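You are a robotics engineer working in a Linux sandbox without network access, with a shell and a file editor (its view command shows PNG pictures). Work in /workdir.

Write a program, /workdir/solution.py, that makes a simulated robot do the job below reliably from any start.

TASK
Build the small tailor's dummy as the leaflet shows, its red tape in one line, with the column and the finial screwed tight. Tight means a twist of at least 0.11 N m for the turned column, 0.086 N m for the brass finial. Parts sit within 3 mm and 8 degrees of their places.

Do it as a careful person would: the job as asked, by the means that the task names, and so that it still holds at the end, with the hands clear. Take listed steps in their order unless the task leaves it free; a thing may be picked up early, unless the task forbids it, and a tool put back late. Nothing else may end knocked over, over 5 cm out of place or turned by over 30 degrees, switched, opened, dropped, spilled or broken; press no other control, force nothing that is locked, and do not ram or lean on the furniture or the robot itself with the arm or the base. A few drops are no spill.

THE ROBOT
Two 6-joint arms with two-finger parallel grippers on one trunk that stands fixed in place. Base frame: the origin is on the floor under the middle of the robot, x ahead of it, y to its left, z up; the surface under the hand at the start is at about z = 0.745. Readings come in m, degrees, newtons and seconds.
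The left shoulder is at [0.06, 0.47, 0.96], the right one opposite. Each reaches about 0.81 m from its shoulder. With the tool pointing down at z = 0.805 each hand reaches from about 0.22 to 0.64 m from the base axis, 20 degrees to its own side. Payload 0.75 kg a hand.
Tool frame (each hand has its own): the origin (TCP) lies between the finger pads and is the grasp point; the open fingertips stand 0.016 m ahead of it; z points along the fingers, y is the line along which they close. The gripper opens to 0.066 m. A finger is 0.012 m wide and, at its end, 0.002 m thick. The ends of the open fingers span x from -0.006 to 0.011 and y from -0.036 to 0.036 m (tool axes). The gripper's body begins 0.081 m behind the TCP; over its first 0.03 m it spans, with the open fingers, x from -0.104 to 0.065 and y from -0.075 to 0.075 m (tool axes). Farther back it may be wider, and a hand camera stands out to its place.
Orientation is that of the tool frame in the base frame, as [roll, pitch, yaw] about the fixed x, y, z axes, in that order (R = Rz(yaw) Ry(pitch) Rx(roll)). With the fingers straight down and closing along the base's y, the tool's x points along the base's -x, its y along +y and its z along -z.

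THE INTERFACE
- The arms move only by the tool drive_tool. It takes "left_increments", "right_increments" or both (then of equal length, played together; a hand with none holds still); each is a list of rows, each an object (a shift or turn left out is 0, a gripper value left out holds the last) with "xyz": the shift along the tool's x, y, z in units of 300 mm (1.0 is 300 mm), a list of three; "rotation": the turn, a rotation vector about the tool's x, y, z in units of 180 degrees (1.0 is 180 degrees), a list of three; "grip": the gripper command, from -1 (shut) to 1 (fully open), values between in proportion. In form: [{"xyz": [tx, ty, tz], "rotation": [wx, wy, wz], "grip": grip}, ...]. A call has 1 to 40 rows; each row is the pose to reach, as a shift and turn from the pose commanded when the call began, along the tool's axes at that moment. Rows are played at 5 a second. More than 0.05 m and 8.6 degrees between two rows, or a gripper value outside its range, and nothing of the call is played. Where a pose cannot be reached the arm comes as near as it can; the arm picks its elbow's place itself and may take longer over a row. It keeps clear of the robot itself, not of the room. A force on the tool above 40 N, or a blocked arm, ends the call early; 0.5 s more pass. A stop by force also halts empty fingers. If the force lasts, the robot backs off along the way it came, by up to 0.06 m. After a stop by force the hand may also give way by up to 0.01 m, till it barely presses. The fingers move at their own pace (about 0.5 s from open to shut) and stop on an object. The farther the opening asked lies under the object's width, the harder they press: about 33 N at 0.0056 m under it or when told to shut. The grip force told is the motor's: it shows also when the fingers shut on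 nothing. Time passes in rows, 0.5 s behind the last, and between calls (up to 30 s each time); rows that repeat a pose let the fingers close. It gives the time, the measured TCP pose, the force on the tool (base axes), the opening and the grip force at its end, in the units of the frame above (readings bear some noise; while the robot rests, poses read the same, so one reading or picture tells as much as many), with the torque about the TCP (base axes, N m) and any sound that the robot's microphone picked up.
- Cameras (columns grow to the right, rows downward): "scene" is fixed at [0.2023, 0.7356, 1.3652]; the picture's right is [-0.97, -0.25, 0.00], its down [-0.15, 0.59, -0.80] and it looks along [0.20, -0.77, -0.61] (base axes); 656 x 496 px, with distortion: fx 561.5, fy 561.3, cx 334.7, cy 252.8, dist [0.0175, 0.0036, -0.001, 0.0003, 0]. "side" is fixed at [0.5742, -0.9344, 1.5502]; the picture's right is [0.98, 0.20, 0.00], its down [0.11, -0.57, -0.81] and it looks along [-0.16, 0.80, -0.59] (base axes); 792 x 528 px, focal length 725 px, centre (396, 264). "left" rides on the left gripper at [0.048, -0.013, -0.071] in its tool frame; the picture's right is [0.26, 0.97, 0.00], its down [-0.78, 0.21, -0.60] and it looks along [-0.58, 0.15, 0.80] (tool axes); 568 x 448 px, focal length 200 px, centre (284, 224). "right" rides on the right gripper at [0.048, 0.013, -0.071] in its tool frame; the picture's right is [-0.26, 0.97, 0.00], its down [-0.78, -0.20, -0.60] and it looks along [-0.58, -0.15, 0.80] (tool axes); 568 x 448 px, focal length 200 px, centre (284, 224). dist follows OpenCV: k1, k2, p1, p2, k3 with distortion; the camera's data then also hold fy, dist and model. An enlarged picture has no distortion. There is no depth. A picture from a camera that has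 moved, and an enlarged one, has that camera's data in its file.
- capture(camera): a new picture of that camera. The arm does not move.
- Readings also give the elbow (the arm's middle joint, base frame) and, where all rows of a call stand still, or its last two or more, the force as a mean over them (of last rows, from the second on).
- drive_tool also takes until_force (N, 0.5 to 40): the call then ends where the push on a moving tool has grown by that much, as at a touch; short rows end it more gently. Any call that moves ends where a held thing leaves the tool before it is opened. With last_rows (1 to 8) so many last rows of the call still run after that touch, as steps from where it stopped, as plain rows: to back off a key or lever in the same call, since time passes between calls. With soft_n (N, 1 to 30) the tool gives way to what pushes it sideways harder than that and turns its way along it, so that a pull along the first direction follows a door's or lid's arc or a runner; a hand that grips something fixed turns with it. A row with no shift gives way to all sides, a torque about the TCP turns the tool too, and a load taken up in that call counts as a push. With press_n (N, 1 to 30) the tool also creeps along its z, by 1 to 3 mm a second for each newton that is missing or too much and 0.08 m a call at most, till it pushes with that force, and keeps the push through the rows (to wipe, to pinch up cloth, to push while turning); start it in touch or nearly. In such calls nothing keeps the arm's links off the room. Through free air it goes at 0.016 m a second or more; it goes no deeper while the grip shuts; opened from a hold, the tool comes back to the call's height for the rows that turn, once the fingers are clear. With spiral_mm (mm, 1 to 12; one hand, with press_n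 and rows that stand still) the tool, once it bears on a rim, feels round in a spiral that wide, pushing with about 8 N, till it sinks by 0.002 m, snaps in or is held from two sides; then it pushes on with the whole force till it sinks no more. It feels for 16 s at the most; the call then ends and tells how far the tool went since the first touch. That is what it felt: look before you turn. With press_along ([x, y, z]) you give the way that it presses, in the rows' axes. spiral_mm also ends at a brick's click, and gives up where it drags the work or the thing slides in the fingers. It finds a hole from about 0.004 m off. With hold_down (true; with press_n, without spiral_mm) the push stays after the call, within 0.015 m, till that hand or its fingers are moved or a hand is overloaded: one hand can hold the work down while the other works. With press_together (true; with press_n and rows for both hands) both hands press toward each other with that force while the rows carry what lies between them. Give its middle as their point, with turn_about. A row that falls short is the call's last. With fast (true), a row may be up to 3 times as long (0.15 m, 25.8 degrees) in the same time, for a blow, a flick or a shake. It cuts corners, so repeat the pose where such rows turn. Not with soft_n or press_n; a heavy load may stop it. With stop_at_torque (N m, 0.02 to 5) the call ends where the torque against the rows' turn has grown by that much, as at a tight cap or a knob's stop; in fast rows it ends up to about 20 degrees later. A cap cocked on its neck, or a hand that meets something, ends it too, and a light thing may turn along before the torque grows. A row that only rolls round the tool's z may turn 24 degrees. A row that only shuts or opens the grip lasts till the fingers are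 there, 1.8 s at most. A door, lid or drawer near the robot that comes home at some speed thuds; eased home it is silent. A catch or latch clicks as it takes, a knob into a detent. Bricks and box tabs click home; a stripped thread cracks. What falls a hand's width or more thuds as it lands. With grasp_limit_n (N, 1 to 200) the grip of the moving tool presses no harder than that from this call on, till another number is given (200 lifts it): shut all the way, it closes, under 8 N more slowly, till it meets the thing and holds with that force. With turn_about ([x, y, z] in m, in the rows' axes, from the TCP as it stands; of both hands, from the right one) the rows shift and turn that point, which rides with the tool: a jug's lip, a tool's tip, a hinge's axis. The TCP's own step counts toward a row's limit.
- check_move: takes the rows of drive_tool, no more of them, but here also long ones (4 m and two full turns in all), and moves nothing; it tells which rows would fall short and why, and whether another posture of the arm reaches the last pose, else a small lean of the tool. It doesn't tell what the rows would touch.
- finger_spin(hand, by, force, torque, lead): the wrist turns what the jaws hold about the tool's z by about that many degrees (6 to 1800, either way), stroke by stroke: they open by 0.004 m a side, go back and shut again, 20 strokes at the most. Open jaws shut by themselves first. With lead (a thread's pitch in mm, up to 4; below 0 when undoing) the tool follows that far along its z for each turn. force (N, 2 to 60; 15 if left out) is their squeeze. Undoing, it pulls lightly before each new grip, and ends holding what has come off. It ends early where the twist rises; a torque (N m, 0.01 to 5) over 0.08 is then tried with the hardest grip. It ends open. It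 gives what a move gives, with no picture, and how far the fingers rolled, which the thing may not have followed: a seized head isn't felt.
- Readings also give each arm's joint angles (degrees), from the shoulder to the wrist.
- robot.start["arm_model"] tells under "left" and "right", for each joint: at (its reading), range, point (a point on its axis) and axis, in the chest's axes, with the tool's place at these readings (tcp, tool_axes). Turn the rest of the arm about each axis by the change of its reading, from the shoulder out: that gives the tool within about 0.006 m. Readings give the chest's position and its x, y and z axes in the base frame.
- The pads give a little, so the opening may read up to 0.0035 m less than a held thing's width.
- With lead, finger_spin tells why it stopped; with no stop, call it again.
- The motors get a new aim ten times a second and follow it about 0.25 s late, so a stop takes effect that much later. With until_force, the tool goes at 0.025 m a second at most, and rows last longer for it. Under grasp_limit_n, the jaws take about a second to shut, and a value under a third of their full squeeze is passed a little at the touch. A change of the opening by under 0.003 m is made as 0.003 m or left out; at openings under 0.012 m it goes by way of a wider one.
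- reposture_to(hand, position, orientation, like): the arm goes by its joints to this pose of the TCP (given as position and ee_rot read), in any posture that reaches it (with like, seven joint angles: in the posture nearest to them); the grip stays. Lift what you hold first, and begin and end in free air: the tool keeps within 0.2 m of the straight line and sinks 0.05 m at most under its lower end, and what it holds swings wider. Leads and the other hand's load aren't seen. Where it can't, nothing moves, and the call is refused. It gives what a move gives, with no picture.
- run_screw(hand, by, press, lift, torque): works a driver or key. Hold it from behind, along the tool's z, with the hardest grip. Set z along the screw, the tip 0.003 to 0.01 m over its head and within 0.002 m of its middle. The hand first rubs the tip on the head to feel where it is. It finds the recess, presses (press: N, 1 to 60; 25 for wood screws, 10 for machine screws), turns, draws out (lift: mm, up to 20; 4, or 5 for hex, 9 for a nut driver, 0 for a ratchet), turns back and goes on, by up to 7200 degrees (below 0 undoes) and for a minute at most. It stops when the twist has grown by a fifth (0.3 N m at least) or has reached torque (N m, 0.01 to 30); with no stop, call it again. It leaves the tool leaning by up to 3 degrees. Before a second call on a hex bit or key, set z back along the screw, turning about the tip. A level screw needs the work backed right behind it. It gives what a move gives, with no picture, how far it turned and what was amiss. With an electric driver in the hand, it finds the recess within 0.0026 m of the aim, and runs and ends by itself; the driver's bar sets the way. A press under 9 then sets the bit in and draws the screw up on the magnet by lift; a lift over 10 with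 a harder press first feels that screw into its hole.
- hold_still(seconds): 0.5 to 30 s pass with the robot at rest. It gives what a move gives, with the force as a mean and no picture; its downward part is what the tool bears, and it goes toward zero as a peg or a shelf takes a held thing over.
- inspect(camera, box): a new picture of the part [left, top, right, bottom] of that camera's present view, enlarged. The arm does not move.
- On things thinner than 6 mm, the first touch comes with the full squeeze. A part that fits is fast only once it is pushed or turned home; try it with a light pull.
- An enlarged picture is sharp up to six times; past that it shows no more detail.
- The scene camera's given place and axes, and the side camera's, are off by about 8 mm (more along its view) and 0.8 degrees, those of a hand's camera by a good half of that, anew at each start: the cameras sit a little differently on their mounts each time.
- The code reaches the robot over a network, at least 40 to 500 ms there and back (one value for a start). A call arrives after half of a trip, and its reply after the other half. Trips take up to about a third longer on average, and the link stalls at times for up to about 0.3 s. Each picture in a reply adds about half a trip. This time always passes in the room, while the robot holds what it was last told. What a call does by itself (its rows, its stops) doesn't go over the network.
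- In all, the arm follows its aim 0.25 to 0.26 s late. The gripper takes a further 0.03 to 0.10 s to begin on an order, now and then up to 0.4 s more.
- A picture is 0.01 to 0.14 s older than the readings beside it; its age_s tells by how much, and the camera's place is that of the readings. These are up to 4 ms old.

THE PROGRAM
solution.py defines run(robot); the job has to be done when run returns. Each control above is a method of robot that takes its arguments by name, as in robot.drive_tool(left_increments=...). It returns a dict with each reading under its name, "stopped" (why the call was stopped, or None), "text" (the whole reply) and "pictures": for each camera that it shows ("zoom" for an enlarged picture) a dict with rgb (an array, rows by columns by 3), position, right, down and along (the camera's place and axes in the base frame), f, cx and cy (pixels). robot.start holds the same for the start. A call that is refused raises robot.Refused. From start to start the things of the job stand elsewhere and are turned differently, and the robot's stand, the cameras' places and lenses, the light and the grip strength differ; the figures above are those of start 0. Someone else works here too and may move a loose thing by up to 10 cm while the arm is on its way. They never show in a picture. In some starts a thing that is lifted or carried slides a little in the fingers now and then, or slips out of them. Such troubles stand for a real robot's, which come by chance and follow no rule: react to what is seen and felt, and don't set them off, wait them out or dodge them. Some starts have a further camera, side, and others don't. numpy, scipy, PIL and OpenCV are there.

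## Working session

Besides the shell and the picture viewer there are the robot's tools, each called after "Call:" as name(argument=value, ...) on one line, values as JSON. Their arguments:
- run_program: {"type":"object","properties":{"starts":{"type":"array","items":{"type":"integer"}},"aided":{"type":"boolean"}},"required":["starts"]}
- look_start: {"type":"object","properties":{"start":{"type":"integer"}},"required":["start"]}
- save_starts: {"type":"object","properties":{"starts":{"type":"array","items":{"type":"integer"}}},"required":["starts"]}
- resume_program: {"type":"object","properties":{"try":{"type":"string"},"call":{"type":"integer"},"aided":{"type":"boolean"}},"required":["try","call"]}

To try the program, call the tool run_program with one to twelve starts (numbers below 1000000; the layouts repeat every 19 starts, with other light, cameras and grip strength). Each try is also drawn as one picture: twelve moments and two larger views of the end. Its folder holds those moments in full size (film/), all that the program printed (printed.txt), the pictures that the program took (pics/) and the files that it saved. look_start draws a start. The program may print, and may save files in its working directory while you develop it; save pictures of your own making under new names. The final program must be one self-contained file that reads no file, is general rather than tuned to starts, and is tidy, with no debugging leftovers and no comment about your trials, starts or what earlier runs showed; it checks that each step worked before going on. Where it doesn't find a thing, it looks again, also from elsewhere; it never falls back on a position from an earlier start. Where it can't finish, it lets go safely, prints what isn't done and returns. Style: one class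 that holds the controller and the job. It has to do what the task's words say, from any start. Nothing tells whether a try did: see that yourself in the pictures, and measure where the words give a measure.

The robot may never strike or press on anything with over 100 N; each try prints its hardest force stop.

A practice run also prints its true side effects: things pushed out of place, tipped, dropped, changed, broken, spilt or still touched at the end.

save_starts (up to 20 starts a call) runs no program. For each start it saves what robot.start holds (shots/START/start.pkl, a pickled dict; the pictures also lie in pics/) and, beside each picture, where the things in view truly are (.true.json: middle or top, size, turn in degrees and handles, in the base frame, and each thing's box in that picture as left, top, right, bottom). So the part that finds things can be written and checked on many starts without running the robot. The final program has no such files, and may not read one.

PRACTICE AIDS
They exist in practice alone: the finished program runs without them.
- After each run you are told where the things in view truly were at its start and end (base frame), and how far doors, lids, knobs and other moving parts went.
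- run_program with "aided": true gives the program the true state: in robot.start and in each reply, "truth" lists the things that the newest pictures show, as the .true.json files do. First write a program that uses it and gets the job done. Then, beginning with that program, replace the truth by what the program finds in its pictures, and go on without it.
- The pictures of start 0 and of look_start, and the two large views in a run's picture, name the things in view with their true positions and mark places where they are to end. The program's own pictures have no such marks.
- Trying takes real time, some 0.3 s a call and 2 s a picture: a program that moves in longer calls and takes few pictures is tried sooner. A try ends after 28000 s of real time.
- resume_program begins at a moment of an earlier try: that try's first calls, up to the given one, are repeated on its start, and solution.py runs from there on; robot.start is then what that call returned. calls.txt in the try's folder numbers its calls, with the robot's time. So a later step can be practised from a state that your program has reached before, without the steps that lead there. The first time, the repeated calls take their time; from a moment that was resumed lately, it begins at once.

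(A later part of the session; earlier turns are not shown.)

```bash
cd /workdir && cat src/g_*.py src/h_*.py
```

```text
    # ---- handling parts

    def tool_for(self, name, pose):
        """The tool pose that gives a held part this pose."""
        return pose @ inverse(self.pose(name)) @ self.pose(self.parent[name])

    def confirm(self, name, cameras):
        """Measures a resting part and gives the cameras that saw it; else it has to be found anew."""
        for slack in (1, 5):
            self.loosen(name, on_table(self.pose(name), slack, slack))
            witnesses = self.look(name, cameras)
            if witnesses:
                return witnesses
        self.forget(name)
        raise Trouble(f'the {name} is not where it was')

    def reconsider(self, name, hand):
        """Checks from close by whether a part rests in another way than it seemed from afar."""
        seeming = self.pose(name)
        self.forget(name)
        self.search([hand])
        if name in self.parts():
            raise Trouble(f'the {name} does not lie as it seemed')
        self.attach(name, None, seeming, on_table(seeming, 3, 3))

    def check_hold(self, hand, name, cameras):
        """Measures a held part, which may have slid in the fingers; tells if it was seen."""
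        if self.gap(hand) < 2 * MM:
            raise Trouble(f'the {name} has slipped out of the fingers')
        witnesses = []
        for slack, enough in ((1, 2), (3, 1), (6, 1)):
            self.loosen(name, spread(slack, 2 * slack))
            witnesses += self.look(name, cameras)
            if len(witnesses) >= enough:
                return True
        return False

    def take_hold(self, name, grasp):
        hand = grasp.hand
        self.park(OTHER[hand])
        self.grip(hand, grasp.opening)
        self.go(hand, self.pose(name) @ grasp.tool @ shift(z=-BACK_OFF))
        if hand not in self.confirm(name, [hand, *self.fixed_cameras]) and name == 'finial':
            self.reconsider(name, hand)
        self.move(hand, self.pose(name) @ grasp.tool @ shift(z=-0.02))
        self.confirm(name, [hand, *self.fixed_cameras])
        self.settle(hand, self.pose(name) @ grasp.tool, MM)
        self.grip(hand, 0)
        if not -5 * MM < self.gap(hand) - grasp.width < 3 * MM:
            raise Trouble(f'the fingers did not close on the {name} as they should')
        self.hand_over(name, hand, spread(0.7, 1.5))
        self.taken_from = None

    def pick(self, name, grasp):
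        self.take_hold(name, grasp)
        self.taken_from = self.pose(name)
        self.move(grasp.hand, shift(z=LIFT) @ self.pose(grasp.hand), 0.04)
        self.check_hold(grasp.hand, name, [grasp.hand, *self.fixed_cameras])

    def let_go(self, hand):
        """Opens the fingers and draws them back."""
        self.grip(hand, self.gap(hand) + 0.018)
        self.move(hand, self.pose(hand) @ shift(z=-BACK_OFF))

    def put(self, hand, name, place):
        self.go(hand, self.tool_for(name, shift(z=LIFT) @ place))
        self.check_hold(hand, name, [hand, *self.fixed_cameras])
        self.move(hand, self.tool_for(name, shift(z=0.006) @ place))
        self.creep(hand, self.tool_for(name, shift(z=-0.001) @ place))
        slack = 1.5 if lean(place) < 3 * DEG else 5
        if lean(place) < 45 * DEG:
            place = frame(rot_z(heading(place[:, 0])), [*place[:2, 3], TABLE_Z])
        self.attach(name, None, place, on_table(place, slack, slack))
        self.let_go(hand)
        self.confirm(name, [hand, *self.fixed_cameras])

    def relay(self, name):
        """Moves a part to a better place on the table; tells if there was a way."""
        plan = self.plan_relay(name)
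        if plan is not None:
            grasp, place = plan
            self.pick(name, grasp)
            self.put(grasp.hand, name, place)
        return plan is not None

    def nudge(self, name):
        """Pushes a part that cannot be grasped toward open ground; tells if there was a way."""
        plan = self.plan_nudge(name)
        if plan is not None:
            hand, tool, way = plan
            self.park(OTHER[hand])
            self.grip(hand, NUDGE_GAP)
            self.go(hand, tool @ shift(z=-BACK_OFF))
            self.confirm(name, [hand, *self.fixed_cameras])
            self.move(hand, tool)
            self.settle(hand, tool, 1.5 * MM)
            self.attach(name, None, shift(*NUDGE * unit(way)) @ self.pose(name), spread(0, 0))
            self.forget(name)
            self.creep(hand, shift(*way) @ tool, speed=0.025)
            self.move(hand, self.pose(hand) @ shift(z=-BACK_OFF))
            self.park(hand)
        return plan is not None

    def prepare(self, name):
        """Gets a part to where it can be fitted from; gives the plan for that, or None."""
        for _ in range(8):
            self.hunt(name)
            self.look_for_tape(name)
            plan = self.plan_fit(name)
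            if plan is not None or not (self.relay(name) or self.nudge(name)):
                return plan
            self.keep_track()
        return None

    def place_foot(self):
        """Slides the foot, which is too heavy to lift, to where both arms can work on the dummy."""
        for count in range(12):
            self.hunt('foot')
            self.built, self.site = ['foot'], self.site if count else self.choose_site()
            self.hunt('column')
            if self.suits(self.pose('foot')[:2, 3], 0) or self.is_on_dummy('column'):
                return
            self.built = []
            obstacles = self.in_the_lane(self.site)
            if obstacles:
                if not any(map(self.relay, obstacles)) and not any(map(self.nudge, obstacles)):
                    break
            else:
                plan = self.plan_slide()
                if plan is None:
                    break
                self.slide_foot(*plan)
            self.keep_track()
        raise Trouble('the foot cannot be brought within reach of both arms')

    def slide_foot(self, grasp, way):
        """Drags the foot by its stud, as far as the arm manages, and sees where it has got to."""
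        hand = grasp.hand
        self.take_hold('foot', grasp)
        with contextlib.suppress(Trouble):
            self.creep(hand, shift(*way + 0.008 * unit(way) + [0, 0, MM]) @ self.pose(hand), speed=0.025)
        self.creep(hand, self.pose(hand))
        pose = frame(position=[*self.pose('foot')[:2, 3], TABLE_Z])
        self.attach('foot', None, pose, on_table(pose, 6, 1))
        self.let_go(hand)
        self.confirm('foot', [hand, *self.fixed_cameras])

    # ---- building

    def headroom(self, name):
        """How far above its seat a part clears the dummy's top."""
        return max(self.pose(part)[2, 3] + SHAPES[part].height for part in self.built) - self.seat(name)[2, 3]

    def misfit(self, name):
        """How far a part is beside and above its seat, how it leans and how its tape is turned."""
        pose = inverse(self.seat(name)) @ self.pose(name)
        turn = abs(heading(pose[:, 0])) if SHAPES[name].taped and name != 'hip' else 0
        return SimpleNamespace(offset=pose[:2, 3], aside=math.hypot(*pose[:2, 3]),
                               above=pose[2, 3], lean=lean(pose), turn=turn)

    def is_on_dummy(self, name):
        return name in self.parts() and self.misfit(name).aside < 4 * MM

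    def is_seated(self, name):
        misfit = self.misfit(name)
        return max(misfit.aside, misfit.above) < 2.8 * MM and max(misfit.lean, misfit.turn) < 6 * DEG

    def mount(self, name, above, deviations):
        """Lets a part's frame ride on the dummy's axis, at a height above its seat."""
        base, height = SEATS[name]
        yaw = heading((inverse(self.pose(base)) @ self.pose(name))[:, 0])
        self.attach(name, base, frame(rot_z(yaw), (0, 0, height * MM + above)), deviations)

    def look_at_top(self, name, cameras):
        """Measures what a part is to sit on, which may have been moved; tells if it was seen."""
        def top_is_seen():
            return any([self.look(part, cameras) for part in sorted({SEATS[name][0], self.built[-1]})])

        self.loosen('foot', on_table(self.pose('foot'), 0.7, 0))
        if 'hip' in self.built:
            self.loosen('hip', spread(0.1, (0.3, 0.3, 2)))
        if top_is_seen():
            return True
        for slack in (4, 30):
            self.loosen('foot', on_table(self.pose('foot'), slack, 0))
            if self.look('foot', cameras):
                break
        return top_is_seen()

    def insert(self, hand, name, turn):
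        """Lowers a held part onto its seat, or starts it on its thread."""
        cameras = [hand, OTHER[hand], *self.fixed_cameras]
        top, place, clear = self.built[-1], self.seat(name)[:3, 3], self.headroom(name)

        def over_seat(height, offset=(0, 0), yaw=0):
            return self.tool_for(name, self.seat(name) @ frame(rot_z(yaw), (*offset, height)) @ turn)

        def press(height, enough):
            """Heads for a height; a part that catches above another is centred and stirred."""
            self.creep(hand, over_seat(height))
            aim, angles = np.zeros(2), np.linspace(0, 4 * math.pi, 17)
            spiral = np.column_stack([np.cos(angles), np.sin(angles)]) * np.sin(angles / 4)[:, None] ** 0.5
            for radius in (0.8 * MM, 1.2 * MM, 1.8 * MM):
                misfit = self.misfit(name)
                if misfit.above < enough:
                    return True
                aim = np.clip(aim - 0.8 * misfit.offset, -3 * MM, 3 * MM)
                self.creep(hand, *[over_seat(height, aim + radius * step, 1.5 * DEG * math.sin(angle / 2))
                                   for step, angle in zip(spiral, angles)], speed=0.005)
            return self.misfit(name).above < enough

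        def start(thread):
            """Presses a part onto its thread and turns it about that, as far as the wrist goes."""
            height = thread.lead_in - 0.003
            press(height, thread.lead_in + 0.0012)
            self.check_hold(hand, name, cameras)
            misfit = self.misfit(name)
            if misfit.above > thread.missed or misfit.aside > 3.5 * MM:
                return False
            self.taken_from = None
            self.creep(hand, *[over_seat(height - thread.pitch * angle / (2 * math.pi), yaw=-angle)
                               for angle in np.linspace(0, self.joints[hand][5] + STROKE, 30)], speed=0.11)
            return True

        self.go(hand, over_seat(clear + 0.02))
        self.watch(OTHER[hand], [place, apply(self.pose(name), middle(name))])
        for _ in range(4):
            if not self.look_at_top(name, cameras):
                self.forget(top)
            if top in self.missing() or math.dist(place, self.seat(name)[:3, 3]) > 0.015:
                raise Trouble(f'the {top} is not where it was')
            seen = self.check_hold(hand, name, cameras)
            self.move(hand, over_seat(clear + 0.008), 0.03)
            if not (self.check_hold(hand, name, cameras) or seen):
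                raise Trouble(f'the {name} cannot be made out in the fingers')
            self.move(hand, over_seat(clear + 0.005), 0.03)
            self.settle(hand, over_seat(clear + 0.002), 0.6 * MM)
            if name in THREADS:
                if start(THREADS[name]):
                    return
            elif press(clear - 0.005, clear - 0.0025) and press(-0.003, 0.002):
                return
            rise = clear + 0.008 - self.misfit(name).above
            self.creep(hand, shift(z=rise) @ self.pose(hand), speed=0.03)
        raise Trouble(f'the {name} does not go on')

    def roll(self, hand, angle, sink):
        """Turns the tool clockwise about its own axis and lets it sink meanwhile."""
        count = math.ceil(abs(angle) / (8 * DEG))
        stopped = self.play(hand, [self.command[hand] @ frame(rot_z(angle * part), (0, 0, sink * part))
                                   for part in np.linspace(0, 1, count + 1)[1:]])
        if stopped:
            raise Trouble(f'the {hand} wrist was stopped: {stopped}')

    def twist(self, hand, readings):
        """The torque against a clockwise turn of the tool, as a mean of fresh readings."""
        torques = [self.reply[hand + '_ft_torque']]
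        torques += [self.call('hold_still', seconds=0.5)[hand + '_ft_torque'] for _ in range(readings - 1)]
        return -np.mean(torques, 0) @ self.offset[hand][:3, 2]

    def regrip(self, name):
        """Winds the open hand back and takes the screwed part again."""
        for _ in range(2):
            tools = [self.pose(name) @ grasp.tool for grasp in grasps(name, self.pose(name), [0])]
            tool = min(tools, key=lambda tool: abs(self.joints_for(BUILDER, tool)[5] - STROKE))
            if abs(self.joints_for(BUILDER, tool)[5] - self.joints[BUILDER][5]) > 1:
                self.move_joints(BUILDER, [self.joints_for(BUILDER, tool)], 0.11)
                self.loosen(name, spread(0.7, 0.2))
                self.look(name, [BUILDER, *self.fixed_cameras])
        self.settle(BUILDER, tool, 0.6 * MM)
        self.grip(BUILDER, 0)
        if abs(self.gap(BUILDER) - HOLDS[name][2] * MM) > 3 * MM:
            self.forget(name)
            raise Trouble(f'the {name} has come off its thread')

    def steady(self):
        """Takes hold of the shoulder block, as the body would else turn with the finial."""
        def tool(short):
            pose = self.pose('shoulder')
            way = pose[:3, 0] * np.sign(pose[:3, 0] @ (pose[:3, 3] - SHOULDER[HELPER]))
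            axes = rot_z(heading(way)) @ rot_y(-math.pi / 2) @ DOWN
            return frame(axes, apply(pose, [0, 0, 0.018])) @ shift(z=-0.005 - short)

        self.grip(HELPER, FULL_GAP)
        self.go(HELPER, tool(0.1))
        self.loosen('hip', spread(0.1, (0.3, 0.3, 3)))
        for short in (0.06, 0):
            for name in ('shoulder', 'chest'):
                self.look(name, [HELPER, *self.fixed_cameras])
            self.move(HELPER, tool(short), 0.04)
        self.settle(HELPER, tool(0))
        self.grip(HELPER, 0, force=15)
        if not 0.034 < self.gap(HELPER) < 0.056:
            raise Trouble('the helping hand has no hold of the body')
        self.creep(HELPER, shift(z=-0.002) @ self.pose(HELPER))
        self.loosen('hip', spread(0.2, (0.7, 0.7, 2)))

    def stroke(self, name, idle):
        """Turns a part as far as the wrist goes; tells if the twist got well over tight."""
        thread, start, step = THREADS[name], self.joints[BUILDER][5], 16 * DEG
        height, rises = np.clip(self.misfit(name).above, 0, thread.lead_in), [0] * 3
        while self.joints[BUILDER][5] > -STROKE:
            self.roll(BUILDER, step, thread.pitch * step / (2 * math.pi))
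            idle.append(self.twist(BUILDER, 1))
            rise = idle[-1] - np.median(idle)
            if rise > 0.04:
                rise = self.twist(BUILDER, 4) - np.median(idle)
            rises.append(rise)
            if rise > 1.5 * thread.tight + 0.015 or np.mean(rises[-4:]) > 1.3 * thread.tight:
                return True
            step = (4 if rise > 0.04 else 16) * DEG
        sunk = thread.pitch * (start - self.joints[BUILDER][5]) / (2 * math.pi)
        self.mount(name, max(height - sunk, 0), spread((0.2, 0.2, 0.5), 0.3))
        return False

    def screw(self, name):
        """Screws a part tight that has been started on its thread."""
        idle = [0.05, 0.05]
        self.mount(name, np.clip(self.misfit(name).above, 0, THREADS[name].lead_in), spread(0.5, 0.5))
        for count in range(14):
            self.grip(BUILDER, HOLDS[name][2] * MM + 0.016)
            if name == 'finial' and count == 0:
                self.steady()
            self.regrip(name)
            if self.stroke(name, idle):
                break
        else:
            raise Trouble(f'the {name} does not get tight')
        if name == 'finial':
            self.roll(BUILDER, -NECK_PLAY, 0)

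    def verify(self, name):
        """Measures a part that was fitted; tells if it sits right."""
        cameras = [*SIDE, *self.fixed_cameras]
        self.look_at_top(name, cameras)
        for slack in (1, 4, 8):
            self.loosen(name, spread(slack, 1.5 * slack))
            if self.look(name, cameras):
                return self.is_seated(name)
        self.forget(name)
        raise Trouble(f'the {name} did not stay on')

    def add(self, name):
        """Fits the next part, or goes on from where an earlier attempt has left it."""
        self.hunt(name)
        begun = self.is_on_dummy(name)
        if name in THREADS or not begun or not self.verify(name):
            plan = self.plan_fit(name) if begun else self.prepare(name)
            if plan is None:
                raise Trouble(f'no hand can fit the {name} from where it is')
            grasp, turn = plan
            if name in THREADS and begun:
                self.take_hold(name, grasp)
            else:
                self.pick(name, grasp)
                self.insert(grasp.hand, name, turn)
            if name in THREADS:
                self.screw(name)
            self.mount(name, 0, spread(1, 1))
            self.let_go(grasp.hand)
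            if name == 'finial':
                self.grip(HELPER, FULL_GAP)
                self.move(HELPER, self.pose(HELPER) @ shift(z=-0.1))
            if not self.verify(name):
                raise Trouble(f'the {name} does not sit right')
        self.mount(name, 0, spread((0.35, 0.35, 0.2), (0.2, 0.2, 1)))
        self.built.append(name)

    def build(self):
        if not self.surveyed:
            self.survey()
        self.keep_track()
        if not self.built or len(self.built) == 1 and not self.is_on_dummy('column'):
            self.place_foot()
            for name in ORDER[1:]:
                if not self.is_on_dummy(name):
                    self.prepare(name)
        for name in ORDER[len(self.built):]:
            self.keep_track()
            self.add(name)

    def put_back(self, hand):
        """Returns a part that a hand still carries to where it came from."""
        for name in [name for name in self.parts() if self.parent[name] == hand]:
            if self.gap(hand) < 2 * MM:
                self.forget(name)
            elif self.taken_from is None:
                self.hand_over(name, None, spread(2, 2))
            else:
                self.creep(hand, shift(z=LIFT) @ self.pose(hand), speed=0.03)
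                self.put(hand, name, self.taken_from)

    def withdraw(self, hand):
        """Opens a hand that is near something and draws it back."""
        for name in [name for name in self.parts() if self.parent[name] == hand]:
            self.forget(name)
        for _ in range(2):
            room = self.clearance(hand, self.joints[hand], self.gap(hand), self.surroundings(hand), False)
            if room < 0.012 or self.pose(hand)[2, 3] < TABLE_Z + 0.07:
                self.let_go(hand)

    def clear_hands(self):
        """Empties both hands and takes them out of the way, as far as that can be done."""
        steps = (self.put_back, self.put_back, self.withdraw, self.park, self.park)
        for step, hand in itertools.product(steps, SIDE):
            with contextlib.suppress(Trouble):
                step(hand)

    def look_over(self):
        """Measures the finished body once more; gives the parts that are seen to sit wrong."""
        wrong = []
        for name in ORDER[ORDER.index('hip'):]:
            self.loosen(name, spread(0.5, 1))
            if self.look(name, self.fixed_cameras) and not self.is_seated(name):
                wrong.append(name)
        return wrong

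    def run(self):
        record = 0
        while len(self.built) < len(ORDER) and self.setbacks < 12:
            try:
                self.build()
            except Trouble as trouble:
                print(f'Trouble with {len(self.built)} parts fitted: {trouble}.')
                self.setbacks = 1 if len(self.built) > record else self.setbacks + 1
                record = max(record, len(self.built))
            self.clear_hands()
        left = ORDER[len(self.built):] or self.look_over()
        print('Not fitted right: ' + ', '.join(left) + '.' if left else 'The dummy is built.')


def run(robot):
    DummyBuilder(robot).run()
```

```bash
cd /workdir && cat dev/harness.py dev/sol_full.py; awk 'length>100' dev/main.py | wc -l; awk 'length>105' dev/main.py | wc -l; awk 'length>110' dev/main.py | wc -l; python3 -m pyflakes dev/main.py; python3 -m flake8 --version; python3 -m black --version
```

```text
"""Dev helpers: truth comparison, picture overlays."""
import pickle, time, traceback, os
from main import *
import main
np.set_printoptions(precision=2,suppress=True,linewidth=170)
NAMES={'dummy foot':'foot','brass collar':'collar','hip block':'hip','waist block':'waist','chest block':'chest','shoulder block':'shoulder','neck block':'neck','neck disc':'disc','turned column':'column','brass finial':'finial'}
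AXIS={'hip':-1.0,'waist':-0.5,'chest':2.6,'shoulder':2.0}
def truepose(t):
    n=NAMES[t['name']]
    R=rot_z(t['yaw']*DEG)
    if n=='column' and t['tilt']>45: R=R@rot_y(t['tilt']*DEG)
    return frame(R,np.array(t['centre'])-R[:,2]*SHAPES[n].height/2+R[:,1]*AXIS.get(n,0)*MM)
class Spy:
    def __init__(s,robot):
        s.r=robot; s.start=robot.start; s.Refused=robot.Refused; s.truth={}; s.other={}; s.n=0; s.age={}; s.take(robot.start); s.texts=[]; s.log=lambda *a:None
    def take(s,r):
        for t in r.get('truth') or []:
            if t['name'] in NAMES: s.truth[NAMES[t['name']]]=t; s.age[NAMES[t['name']]]=s.n
            else: s.other[t['name']]=t
    def __getattr__(s,n):
        f=getattr(s.r,n)
        def g(**k):
            try: r=f(**k)
            except s.Refused as e: s.n+=1; s.log('REFUSED',n,e); raise
            s.n+=1; s.take(r); s.texts.append((s.n,n,{a:(b if 'increments' not in a else len(b)) for a,b in k.items()},r.get('text')))
            if r.get('stopped'): s.log('STOPPED',r['stopped'])
            for l in (r.get('text') or '').split('\n'):
                if 'sound' in l.lower() or 'thud' in l or 'crack' in l: s.log('SOUND',l)
            return r
        return g
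def mm(v): return np.round(np.r_[v[:3]/MM,v[3:]/DEG],1)
def short(v): return '('+','.join('%g'%x for x in v)+')'
class Dev(DummyBuilder):
    verbose=False; keep=False
    def __init__(s,robot):
        s.shots=0; s.file=None
        super().__init__(Spy(robot))
        s.robot.log=s.note
    def note(s,*a):
        if s.file is None: s.file=open('log.txt','w')
        print('[%d t%.0f]'%(s.robot.n,s.reply['t']),*a,file=s.file,flush=True)
    def say(s,*a): print('[%d t%.0f]'%(s.robot.n,s.reply['t']),*a); s.note(*a)
    def seed(s,name):
        s.attach(name,None,truepose(s.robot.truth[name]),spread((1,1,.1),(.2,.2,3)) if name!='column' or s.robot.truth[name]['tilt']<45 else spread((.3,1,1),(3,1,1)))
    def err(s,name):
        t=s.robot.truth.get(name)
        if t is None or name not in s.parent: return None
        P=s.pose(name); c=apply(P,middle(name)-[0,AXIS.get(name,0)*MM,0])
        return np.round(np.r_[(c-t['centre'])/MM,wrap(heading(P[:,0])-t['yaw']*DEG)/DEG if SHAPES[name].taped and t['tilt']<45 else wrap(heading(P[:,2])-t['yaw']*DEG)/DEG if t['tilt']>45 else 0,lean(P)/DEG-t['tilt']],1)
    def es(s,name):
        e=s.err(name); return name+(short(e) if e is not None else '?')
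    def tr(s,name):
        t=s.robot.truth.get(name); return '%s %s yaw %s tilt %s'%(name,t['centre'],t['yaw'],t['tilt']) if t else name+'?'
    def fit(s,view,name,within=None):
        f=super().fit(view,name,within); s.shots+=1
        s.note('     fit %d %s %s'%(s.shots,view.camera,name),None if f is None else 'n %d share %.2f sur %.1f'%(f.count,f.share,f.surprise),s.es(name) if name in SHAPES else '')
        bad=f is None or f.count<22 or f.share<(0.65 if within else .55) or f.surprise>30
        if s.keep or bad:
            im=np.clip(view.image,0,255).astype(np.uint8).copy()
            if f is not None:
                for u,g in zip(f.pixels,f.good): cv2.circle(im,(int(round(u[0])),int(round(u[1]))),1,(0,255,255) if g else (255,0,255),-1)
            os.makedirs('o',exist_ok=True); cv2.imwrite('o/%03d_%s_%s.jpg'%(s.shots,view.camera,name),im[...,::-1])
        return f
    def finish(s):
        open('texts.txt','w').write('\n'.join('%s %s %s\n%s'%t for t in s.robot.texts))
class Logged(Dev):
    def job(s): s.run()
    def find(s,view,name,angles):
        super().find(view,name,angles); lying=name in s.parent and not upright(s.pose(name))
        if name in s.parent:
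            e=s.err(name); s.note('found',view.camera,s.es(name),'lying' if lying else '')
            if e is not None and np.abs(e[:3]).max()>25: s.say('FALSE FIND',view.camera,s.es(name))
    def survey(s):
        super().survey()
        t=s.robot.other.get('leaflet'); c=s.leaflet[:43].mean(0); d=s.leaflet[42]-s.leaflet[0]
        le='' if t is None else short(np.round(np.r_[(c-apply(frame(rot_z((t['yaw']+90)*DEG),[*t['centre'][:2],TABLE_Z]),[-.0965,0,0]))[:2]/MM,heading(d)/DEG-t['yaw']-180]))
        s.note('survey',*[s.es(n)+('' if s.tape_known(n) else '*') for n in SHAPES])
        odd=[s.es(n)+('' if s.tape_known(n) else '*') for n in SHAPES if n not in s.parent or not s.tape_known(n) or s.err(n) is not None and (np.abs(s.err(n)[:3]).max()>4 or abs(s.err(n)[3])>6)]
        s.say('survey',*odd,'leaflet',le,'cpu %.0f'%time.process_time())
    def forget(s,name):
        if traceback.extract_stack(limit=2)[0].name!='recognise': s.say('forget',s.es(name),traceback.extract_stack(limit=2)[0].name)
        super().forget(name)
    def watch(s,h,*a,**k):
        r=super().watch(h,*a,**k); s.note('watch',h,r); return r
    def take_hold(s,n,g):
        s.note('take',g.hand,g.tilt,s.es(n),s.tr(n)); super().take_hold(n,g); s.note('held gap %.1f'%(s.gap(g.hand)/MM),s.es(n),s.tr(n))
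    def check_hold(s,h,n,c):
        a=inverse(s.pose(h))@s.pose(n); e=s.es(n)
        try: return super().check_hold(h,n,c)
        finally: s.note('check_hold',e,'->',s.es(n),'moved',short(mm(between(a,inverse(s.pose(h))@s.pose(n)))),'gap %.1f'%(s.gap(h)/MM))
    def put(s,h,n,P):
        s.note('put',n,P[:3,3]); super().put(h,n,P); s.note('put done',s.es(n),s.tr(n))
    def nudge(s,n):
        s.say('nudge',s.es(n),s.tr(n)); r=super().nudge(n); s.note('nudged',r,s.tr(n)); return r
    def slide_foot(s,g,w): super().slide_foot(g,w); s.note('slid',s.es('foot'),s.tr('foot'))
    def misfit(s,n):
        m=super().misfit(n); s.note('misfit',n,'aside %.1f above %.1f lean %.1f turn %.1f'%(m.aside/MM,m.above/MM,m.lean/DEG,m.turn/DEG),s.es(n),s.tr(n),[s.reply[h+'_ft_force'] for h in SIDE if s.carrier(n)==h]); return m
    def creep(s,h,*t,**k):
        a=(s.pose(h)-t[-1])[:3,3]/MM; super().creep(h,*t,**k); s.note('creep',h,len(t),short(np.round(a,1)),'->',short(np.round((s.pose(h)-t[-1])[:3,3]/MM,1)),s.reply[h+'_ft_force'])
    def twist(s,h,r):
        t=super().twist(h,r); s.note('   twist',r,'%.3f'%t,'q6 %.0f'%(s.joints[h][5]/DEG)); return t
    def regrip(s,n): super().regrip(n); s.note('regrip',s.es(n),s.tr(n),s.tr('shoulder' if n=='finial' else 'foot'))
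    def add(s,n):
        s.note('ADD',n); super().add(n); s.note('added',s.es(n),s.tr(n))
    def build(s):
        try: super().build()
        except Trouble as e:
            s.say('recover',repr(e),' < '.join('%s:%d'%(f.name,f.lineno) for f in traceback.extract_tb(e.__traceback__)[::-1][:5] if 'main' in f.filename)); s.troubles=getattr(s,'troubles',0)+1
            if s.troubles>s.patience: raise RuntimeError('enough')
            raise
    patience=12
    def finish(s):
        super().finish(); s.say('end cpu %.0f'%time.process_time(),' '.join('%s %.0f'%(n[:3],s.robot.truth[n]['yaw']) for n in ('hip','waist','chest','shoulder','neck') if n in s.robot.truth))
def launch(cls,robot):
    b=cls(robot)
    try: b.job()
    except Exception as e: b.say('EXC',repr(e),' < '.join('%s:%d'%(f.name,f.lineno) for f in traceback.extract_tb(e.__traceback__)[::-1][:7]))
    finally: b.finish()
import sys; sys.path.insert(0,'/workdir/dev')
from harness import *
def run(robot):
    if MASK(int(abs(robot.start['left_position'][0])*1e4+.5)):
        robot.start['pictures'].pop('side',None); print('side masked')
    launch(Logged,robot)
MASK=lambda k: k%2
52
18
1
python3.13: No module named pyflakes
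python3.13: No module named flake8
python3.13: No module named black
```

```bash
cd /workdir && ls runs/036_start14 && cat runs/036_start14/printed.txt | tail -30 | cut -c1-200; cat lg.sh last.sh
```

```text
calls.txt
film
film.png
log.txt
o
pics
printed.txt
solution.py
texts.txt
side masked
[88 t76] survey foot(0.3,5.4,-0.1,0,0) column(0.7,5.2,0.3,0.4,0.3) collar(-1.2,5.2,0,0,0) hip(1.3,5,0.5,0.1,0) waist(-0.9,5.2,-0,0.2,0) chest(1.5,4.3,0.5,0.7,0) shoulder(-0.6,4.8,0.5,0.7,0) neck(0.1,5
[165 t171] forget foot(-27.7,60.3,-0,0,0.1) confirm
[165 t171] recover Trouble('the foot is not where it was') confirm:1653 < take_hold:1674 < slide_foot:1767
Trouble with 0 parts fitted: the foot is not where it was.
[190 t214] recover Trouble('drive_tool was refused: row 1 steps farther than a row can; nothing moved') call:931 < play:1120 < follow:1146 < creep:1173
Trouble with 0 parts fitted: drive_tool was refused: row 1 steps farther than a row can; nothing moved.
The dummy is built.
[1056 t1311] end cpu 73 hip -116 wai -116 che -116 sho -116 nec -118
#!/bin/sh
# lg.sh RUN [pattern] : log without fits and twists
d=$(ls -d /workdir/runs/$1* | tail -1); grep -v -e ' fit ' -e ' twist ' $d/log.txt | cut -c1-${2:-200}
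#!/bin/sh
cut -c1-${2:-260} $(ls -d /workdir/runs/* | tail -1)/printed.txt | head -${1:-20}
```

```bash
cd /workdir && cp -r src /tmp/src_039pre && awk 'length>100 {print FILENAME":"FNR": "$0}' src/*.py
```

```text
src/b_vision.py:69:            'finial': SimpleNamespace(lead_in=5.3 * MM, missed=7.6 * MM, pitch=1.0 * MM, tight=0.086)}
src/b_vision.py:288:         pads = apply(tool, np.vstack([PAD + [0, side * (width / 2 + 2 * MM), 0] for side in (1, -1)]))
src/b_vision.py:297:     turns = [axes @ Rotation.from_rotvec(side * angle * tool[:3, 1]).as_matrix() for side in (1, -1)]
src/b_vision.py:320:     offsets = (colour_features(rgb)[..., None, :] - colour_features(COLOURS[:, :3])) / COLOURS[:, 3:]
src/b_vision.py:356:     return COLOURS[CLOTH, :3] / np.median(colours, 0) if len(colours) > 50 else np.ones(3, np.float32)
src/b_vision.py:363:     along, inward = (project(view.lens, points + outline[:, i:i + 3] @ pose[:3, :3].T * 1e-4) - pixels
src/b_vision.py:420:     return pixels + normals * (steps[best + 5] + fraction)[:, None], score[index, best] > 0.4, covered
src/b_vision.py:465:     u, v = np.moveaxis(np.clip(pixels + 0.5, 0, np.array(view.image.shape[1::-1]) - 1).astype(int), -1, 0)
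src/b_vision.py:471:     return (odds_at(view, pixels, CLOTH) + odds_at(view, pixels, BLACK) * (places[:, 2:] > 0)).mean(1)
src/b_vision.py:495:     inner, outer = (project(view.lens, apply(inverse(camera), centres[:, None] + extent(name) * ring))
src/b_vision.py:512:             found.append([shift(*places[i]) @ poses[turn] for poses, (turn, i) in zip(groups, peaks)])
src/b_vision.py:520:     paper = [(0.004, y, 0.008) for y in edge] + [(z / 2, y, z) for y in (-0.2, 0.2) for z in (0.03, 0.06)]
src/b_vision.py:521:     cloth = [(-0.008, y, 0) for y in edge] + [(x, y, 0) for y in (-0.22, 0.22) for x in (-0.005, 0.005)]
src/b_vision.py:535:     across = np.linspace(-1, 1, 5 if part.tenon is None else 15) * (0.1 if part.tenon is None else 0.2)
src/b_vision.py:536:     grid = np.broadcast_arrays(band[:, None], level[:, None], turns[:, None, None] + across - math.pi / 2)
src/c_filter.py:186:             self.tool_moved(camera, picture_pose(picture) @ inverse(self.offset[camera + ' camera']))
src/c_filter.py:187:         image = cv2.GaussianBlur(picture['rgb'].astype(np.float32), (0, 0), 0.7) * self.gains[camera]
src/c_filter.py:206:         """A function that tells which points, in a camera's frame, the robot or other parts hide."""
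src/c_filter.py:208:         others = {other: inverse(self.pose(other)) @ camera for other in self.parts() if other != name}
src/d_motion.py:36:         commands = [self.command[hand] @ from_vector(way * i / count) for i in range(1, count)] + commands
src/d_motion.py:48:                 self.command[hand] = forward(hand, self.joints[hand] - self.lag(hand, self.joints[hand], 0))
src/d_motion.py:61:                                           np.linalg.norm(ways[:, 3:], axis=1) / min(5 * speed, 0.55))])
src/d_motion.py:86:         path = [self.joints_for(hand, start @ from_vector(way * (i + 1) / count)) for i in range(count)]
src/d_motion.py:96:         path = self.straight_path(hand, tools[0]) + [self.joints_for(hand, tool) for tool in tools[1:]]
src/e_travel.py:60:             for joints in np.linspace(a, b, int(abs(b - a)[:5].max() / 0.04 + abs(b - a)[5] / 0.2) + 2):
src/e_travel.py:63:                 if self.clearance(hand, joints, gap, around) < need or forward(hand, joints)[2, 3] < floor:
src/e_travel.py:102:         for turn, farther, steeper, aside in sorted(options, key=lambda o: np.abs(o) @ [1, 1.5, 2, 0.6]):
src/e_tsearch.py:25:             candidates = [[self.seat(name) @ shift(z=height)] for height in (0, self.headroom(name))]
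src/e_tsearch.py:76:             nearest = sorted(self.parts(), key=lambda name: math.dist(self.pose(name)[:2, 3], (x, y)))
src/e_tsearch.py:90:                     and likeness(view, self.pose(view.eye), name, self.pose(name), np.zeros((1, 3))) < 0.2
src/f_plan.py:15:         room = min(self.clearance(hand, joints, gap, around, other_arm=False) for joints in postures)
src/f_plan.py:56:         outward = heading(place - SHOULDER[hand]) - heading(pointing if pose[2, 2] > 0.7 else -pose[:, 2])
src/f_plan.py:99:             if room[i] > 0.016 and reach[i] > 0.27 and all(math.dist(spots[i], s) > 0.025 for s in chosen):
src/f_plan.py:132:             return any(self.is_easy(hand, place, grasp, around) for grasp in raisers for hand in SIDE)
src/f_plan.py:150:             holds = [grasp for grasp in options.values() if clears_table(attitude(grasp.tool) @ grasp.tool)]
src/f_plan.py:151:             spots = self.free_spots(name, SHAPES[name].radius if attitude is standing else extent(name))
src/f_plan.py:165:         for along in sorted(circle(16), key=lambda along: along @ unit(centre - goal) + self.whim())[:10]:
src/f_plan.py:195:         sites = [site for site in np.mgrid[0.2:0.5:0.01, 0:0.3:0.01].reshape(2, -1).T if self.suits(site, 0.02)]
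src/f_plan.py:196:         return min(sites, key=lambda site: math.dist(site, here) + 0.15 * len(self.in_the_lane(site)))
src/g_handle.py:8:         """Measures a resting part and gives the cameras that saw it; else it has to be found anew."""
src/g_handle.py:141:             self.creep(hand, shift(*way + 0.008 * unit(way) + [0, 0, MM]) @ self.pose(hand), speed=0.025)
src/h_build.py:5:         return max(self.pose(part)[2, 3] + SHAPES[part].height for part in self.built) - self.seat(name)[2, 3]
src/h_build.py:19:         return max(misfit.aside, misfit.above) < 2.8 * MM and max(misfit.lean, misfit.turn) < 6 * DEG
src/h_build.py:30:             return any([self.look(part, cameras) for part in sorted({SEATS[name][0], self.built[-1]})])
src/h_build.py:49:             return self.tool_for(name, self.seat(name) @ frame(rot_z(yaw), (*offset, height)) @ turn)
src/h_build.py:55:             spiral = np.column_stack([np.cos(angles), np.sin(angles)]) * np.sin(angles / 4)[:, None] ** 0.5
src/h_build.py:61:                 self.creep(hand, *[over_seat(height, aim + radius * step, 1.5 * DEG * math.sin(angle / 2))
src/h_build.py:75:                                for angle in np.linspace(0, self.joints[hand][5] + STROKE, 30)], speed=0.11)
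src/h_build.py:103:         stopped = self.play(hand, [self.command[hand] @ frame(rot_z(angle * part), (0, 0, sink * part))
src/h_build.py:111:         torques += [self.call('hold_still', seconds=0.5)[hand + '_ft_torque'] for _ in range(readings - 1)]
src/h_build.py:172:         self.mount(name, np.clip(self.misfit(name).above, 0, THREADS[name].lead_in), spread(0.5, 0.5))
src/h_build.py:251:             room = self.clearance(hand, self.joints[hand], self.gap(hand), self.surroundings(hand), False)
```

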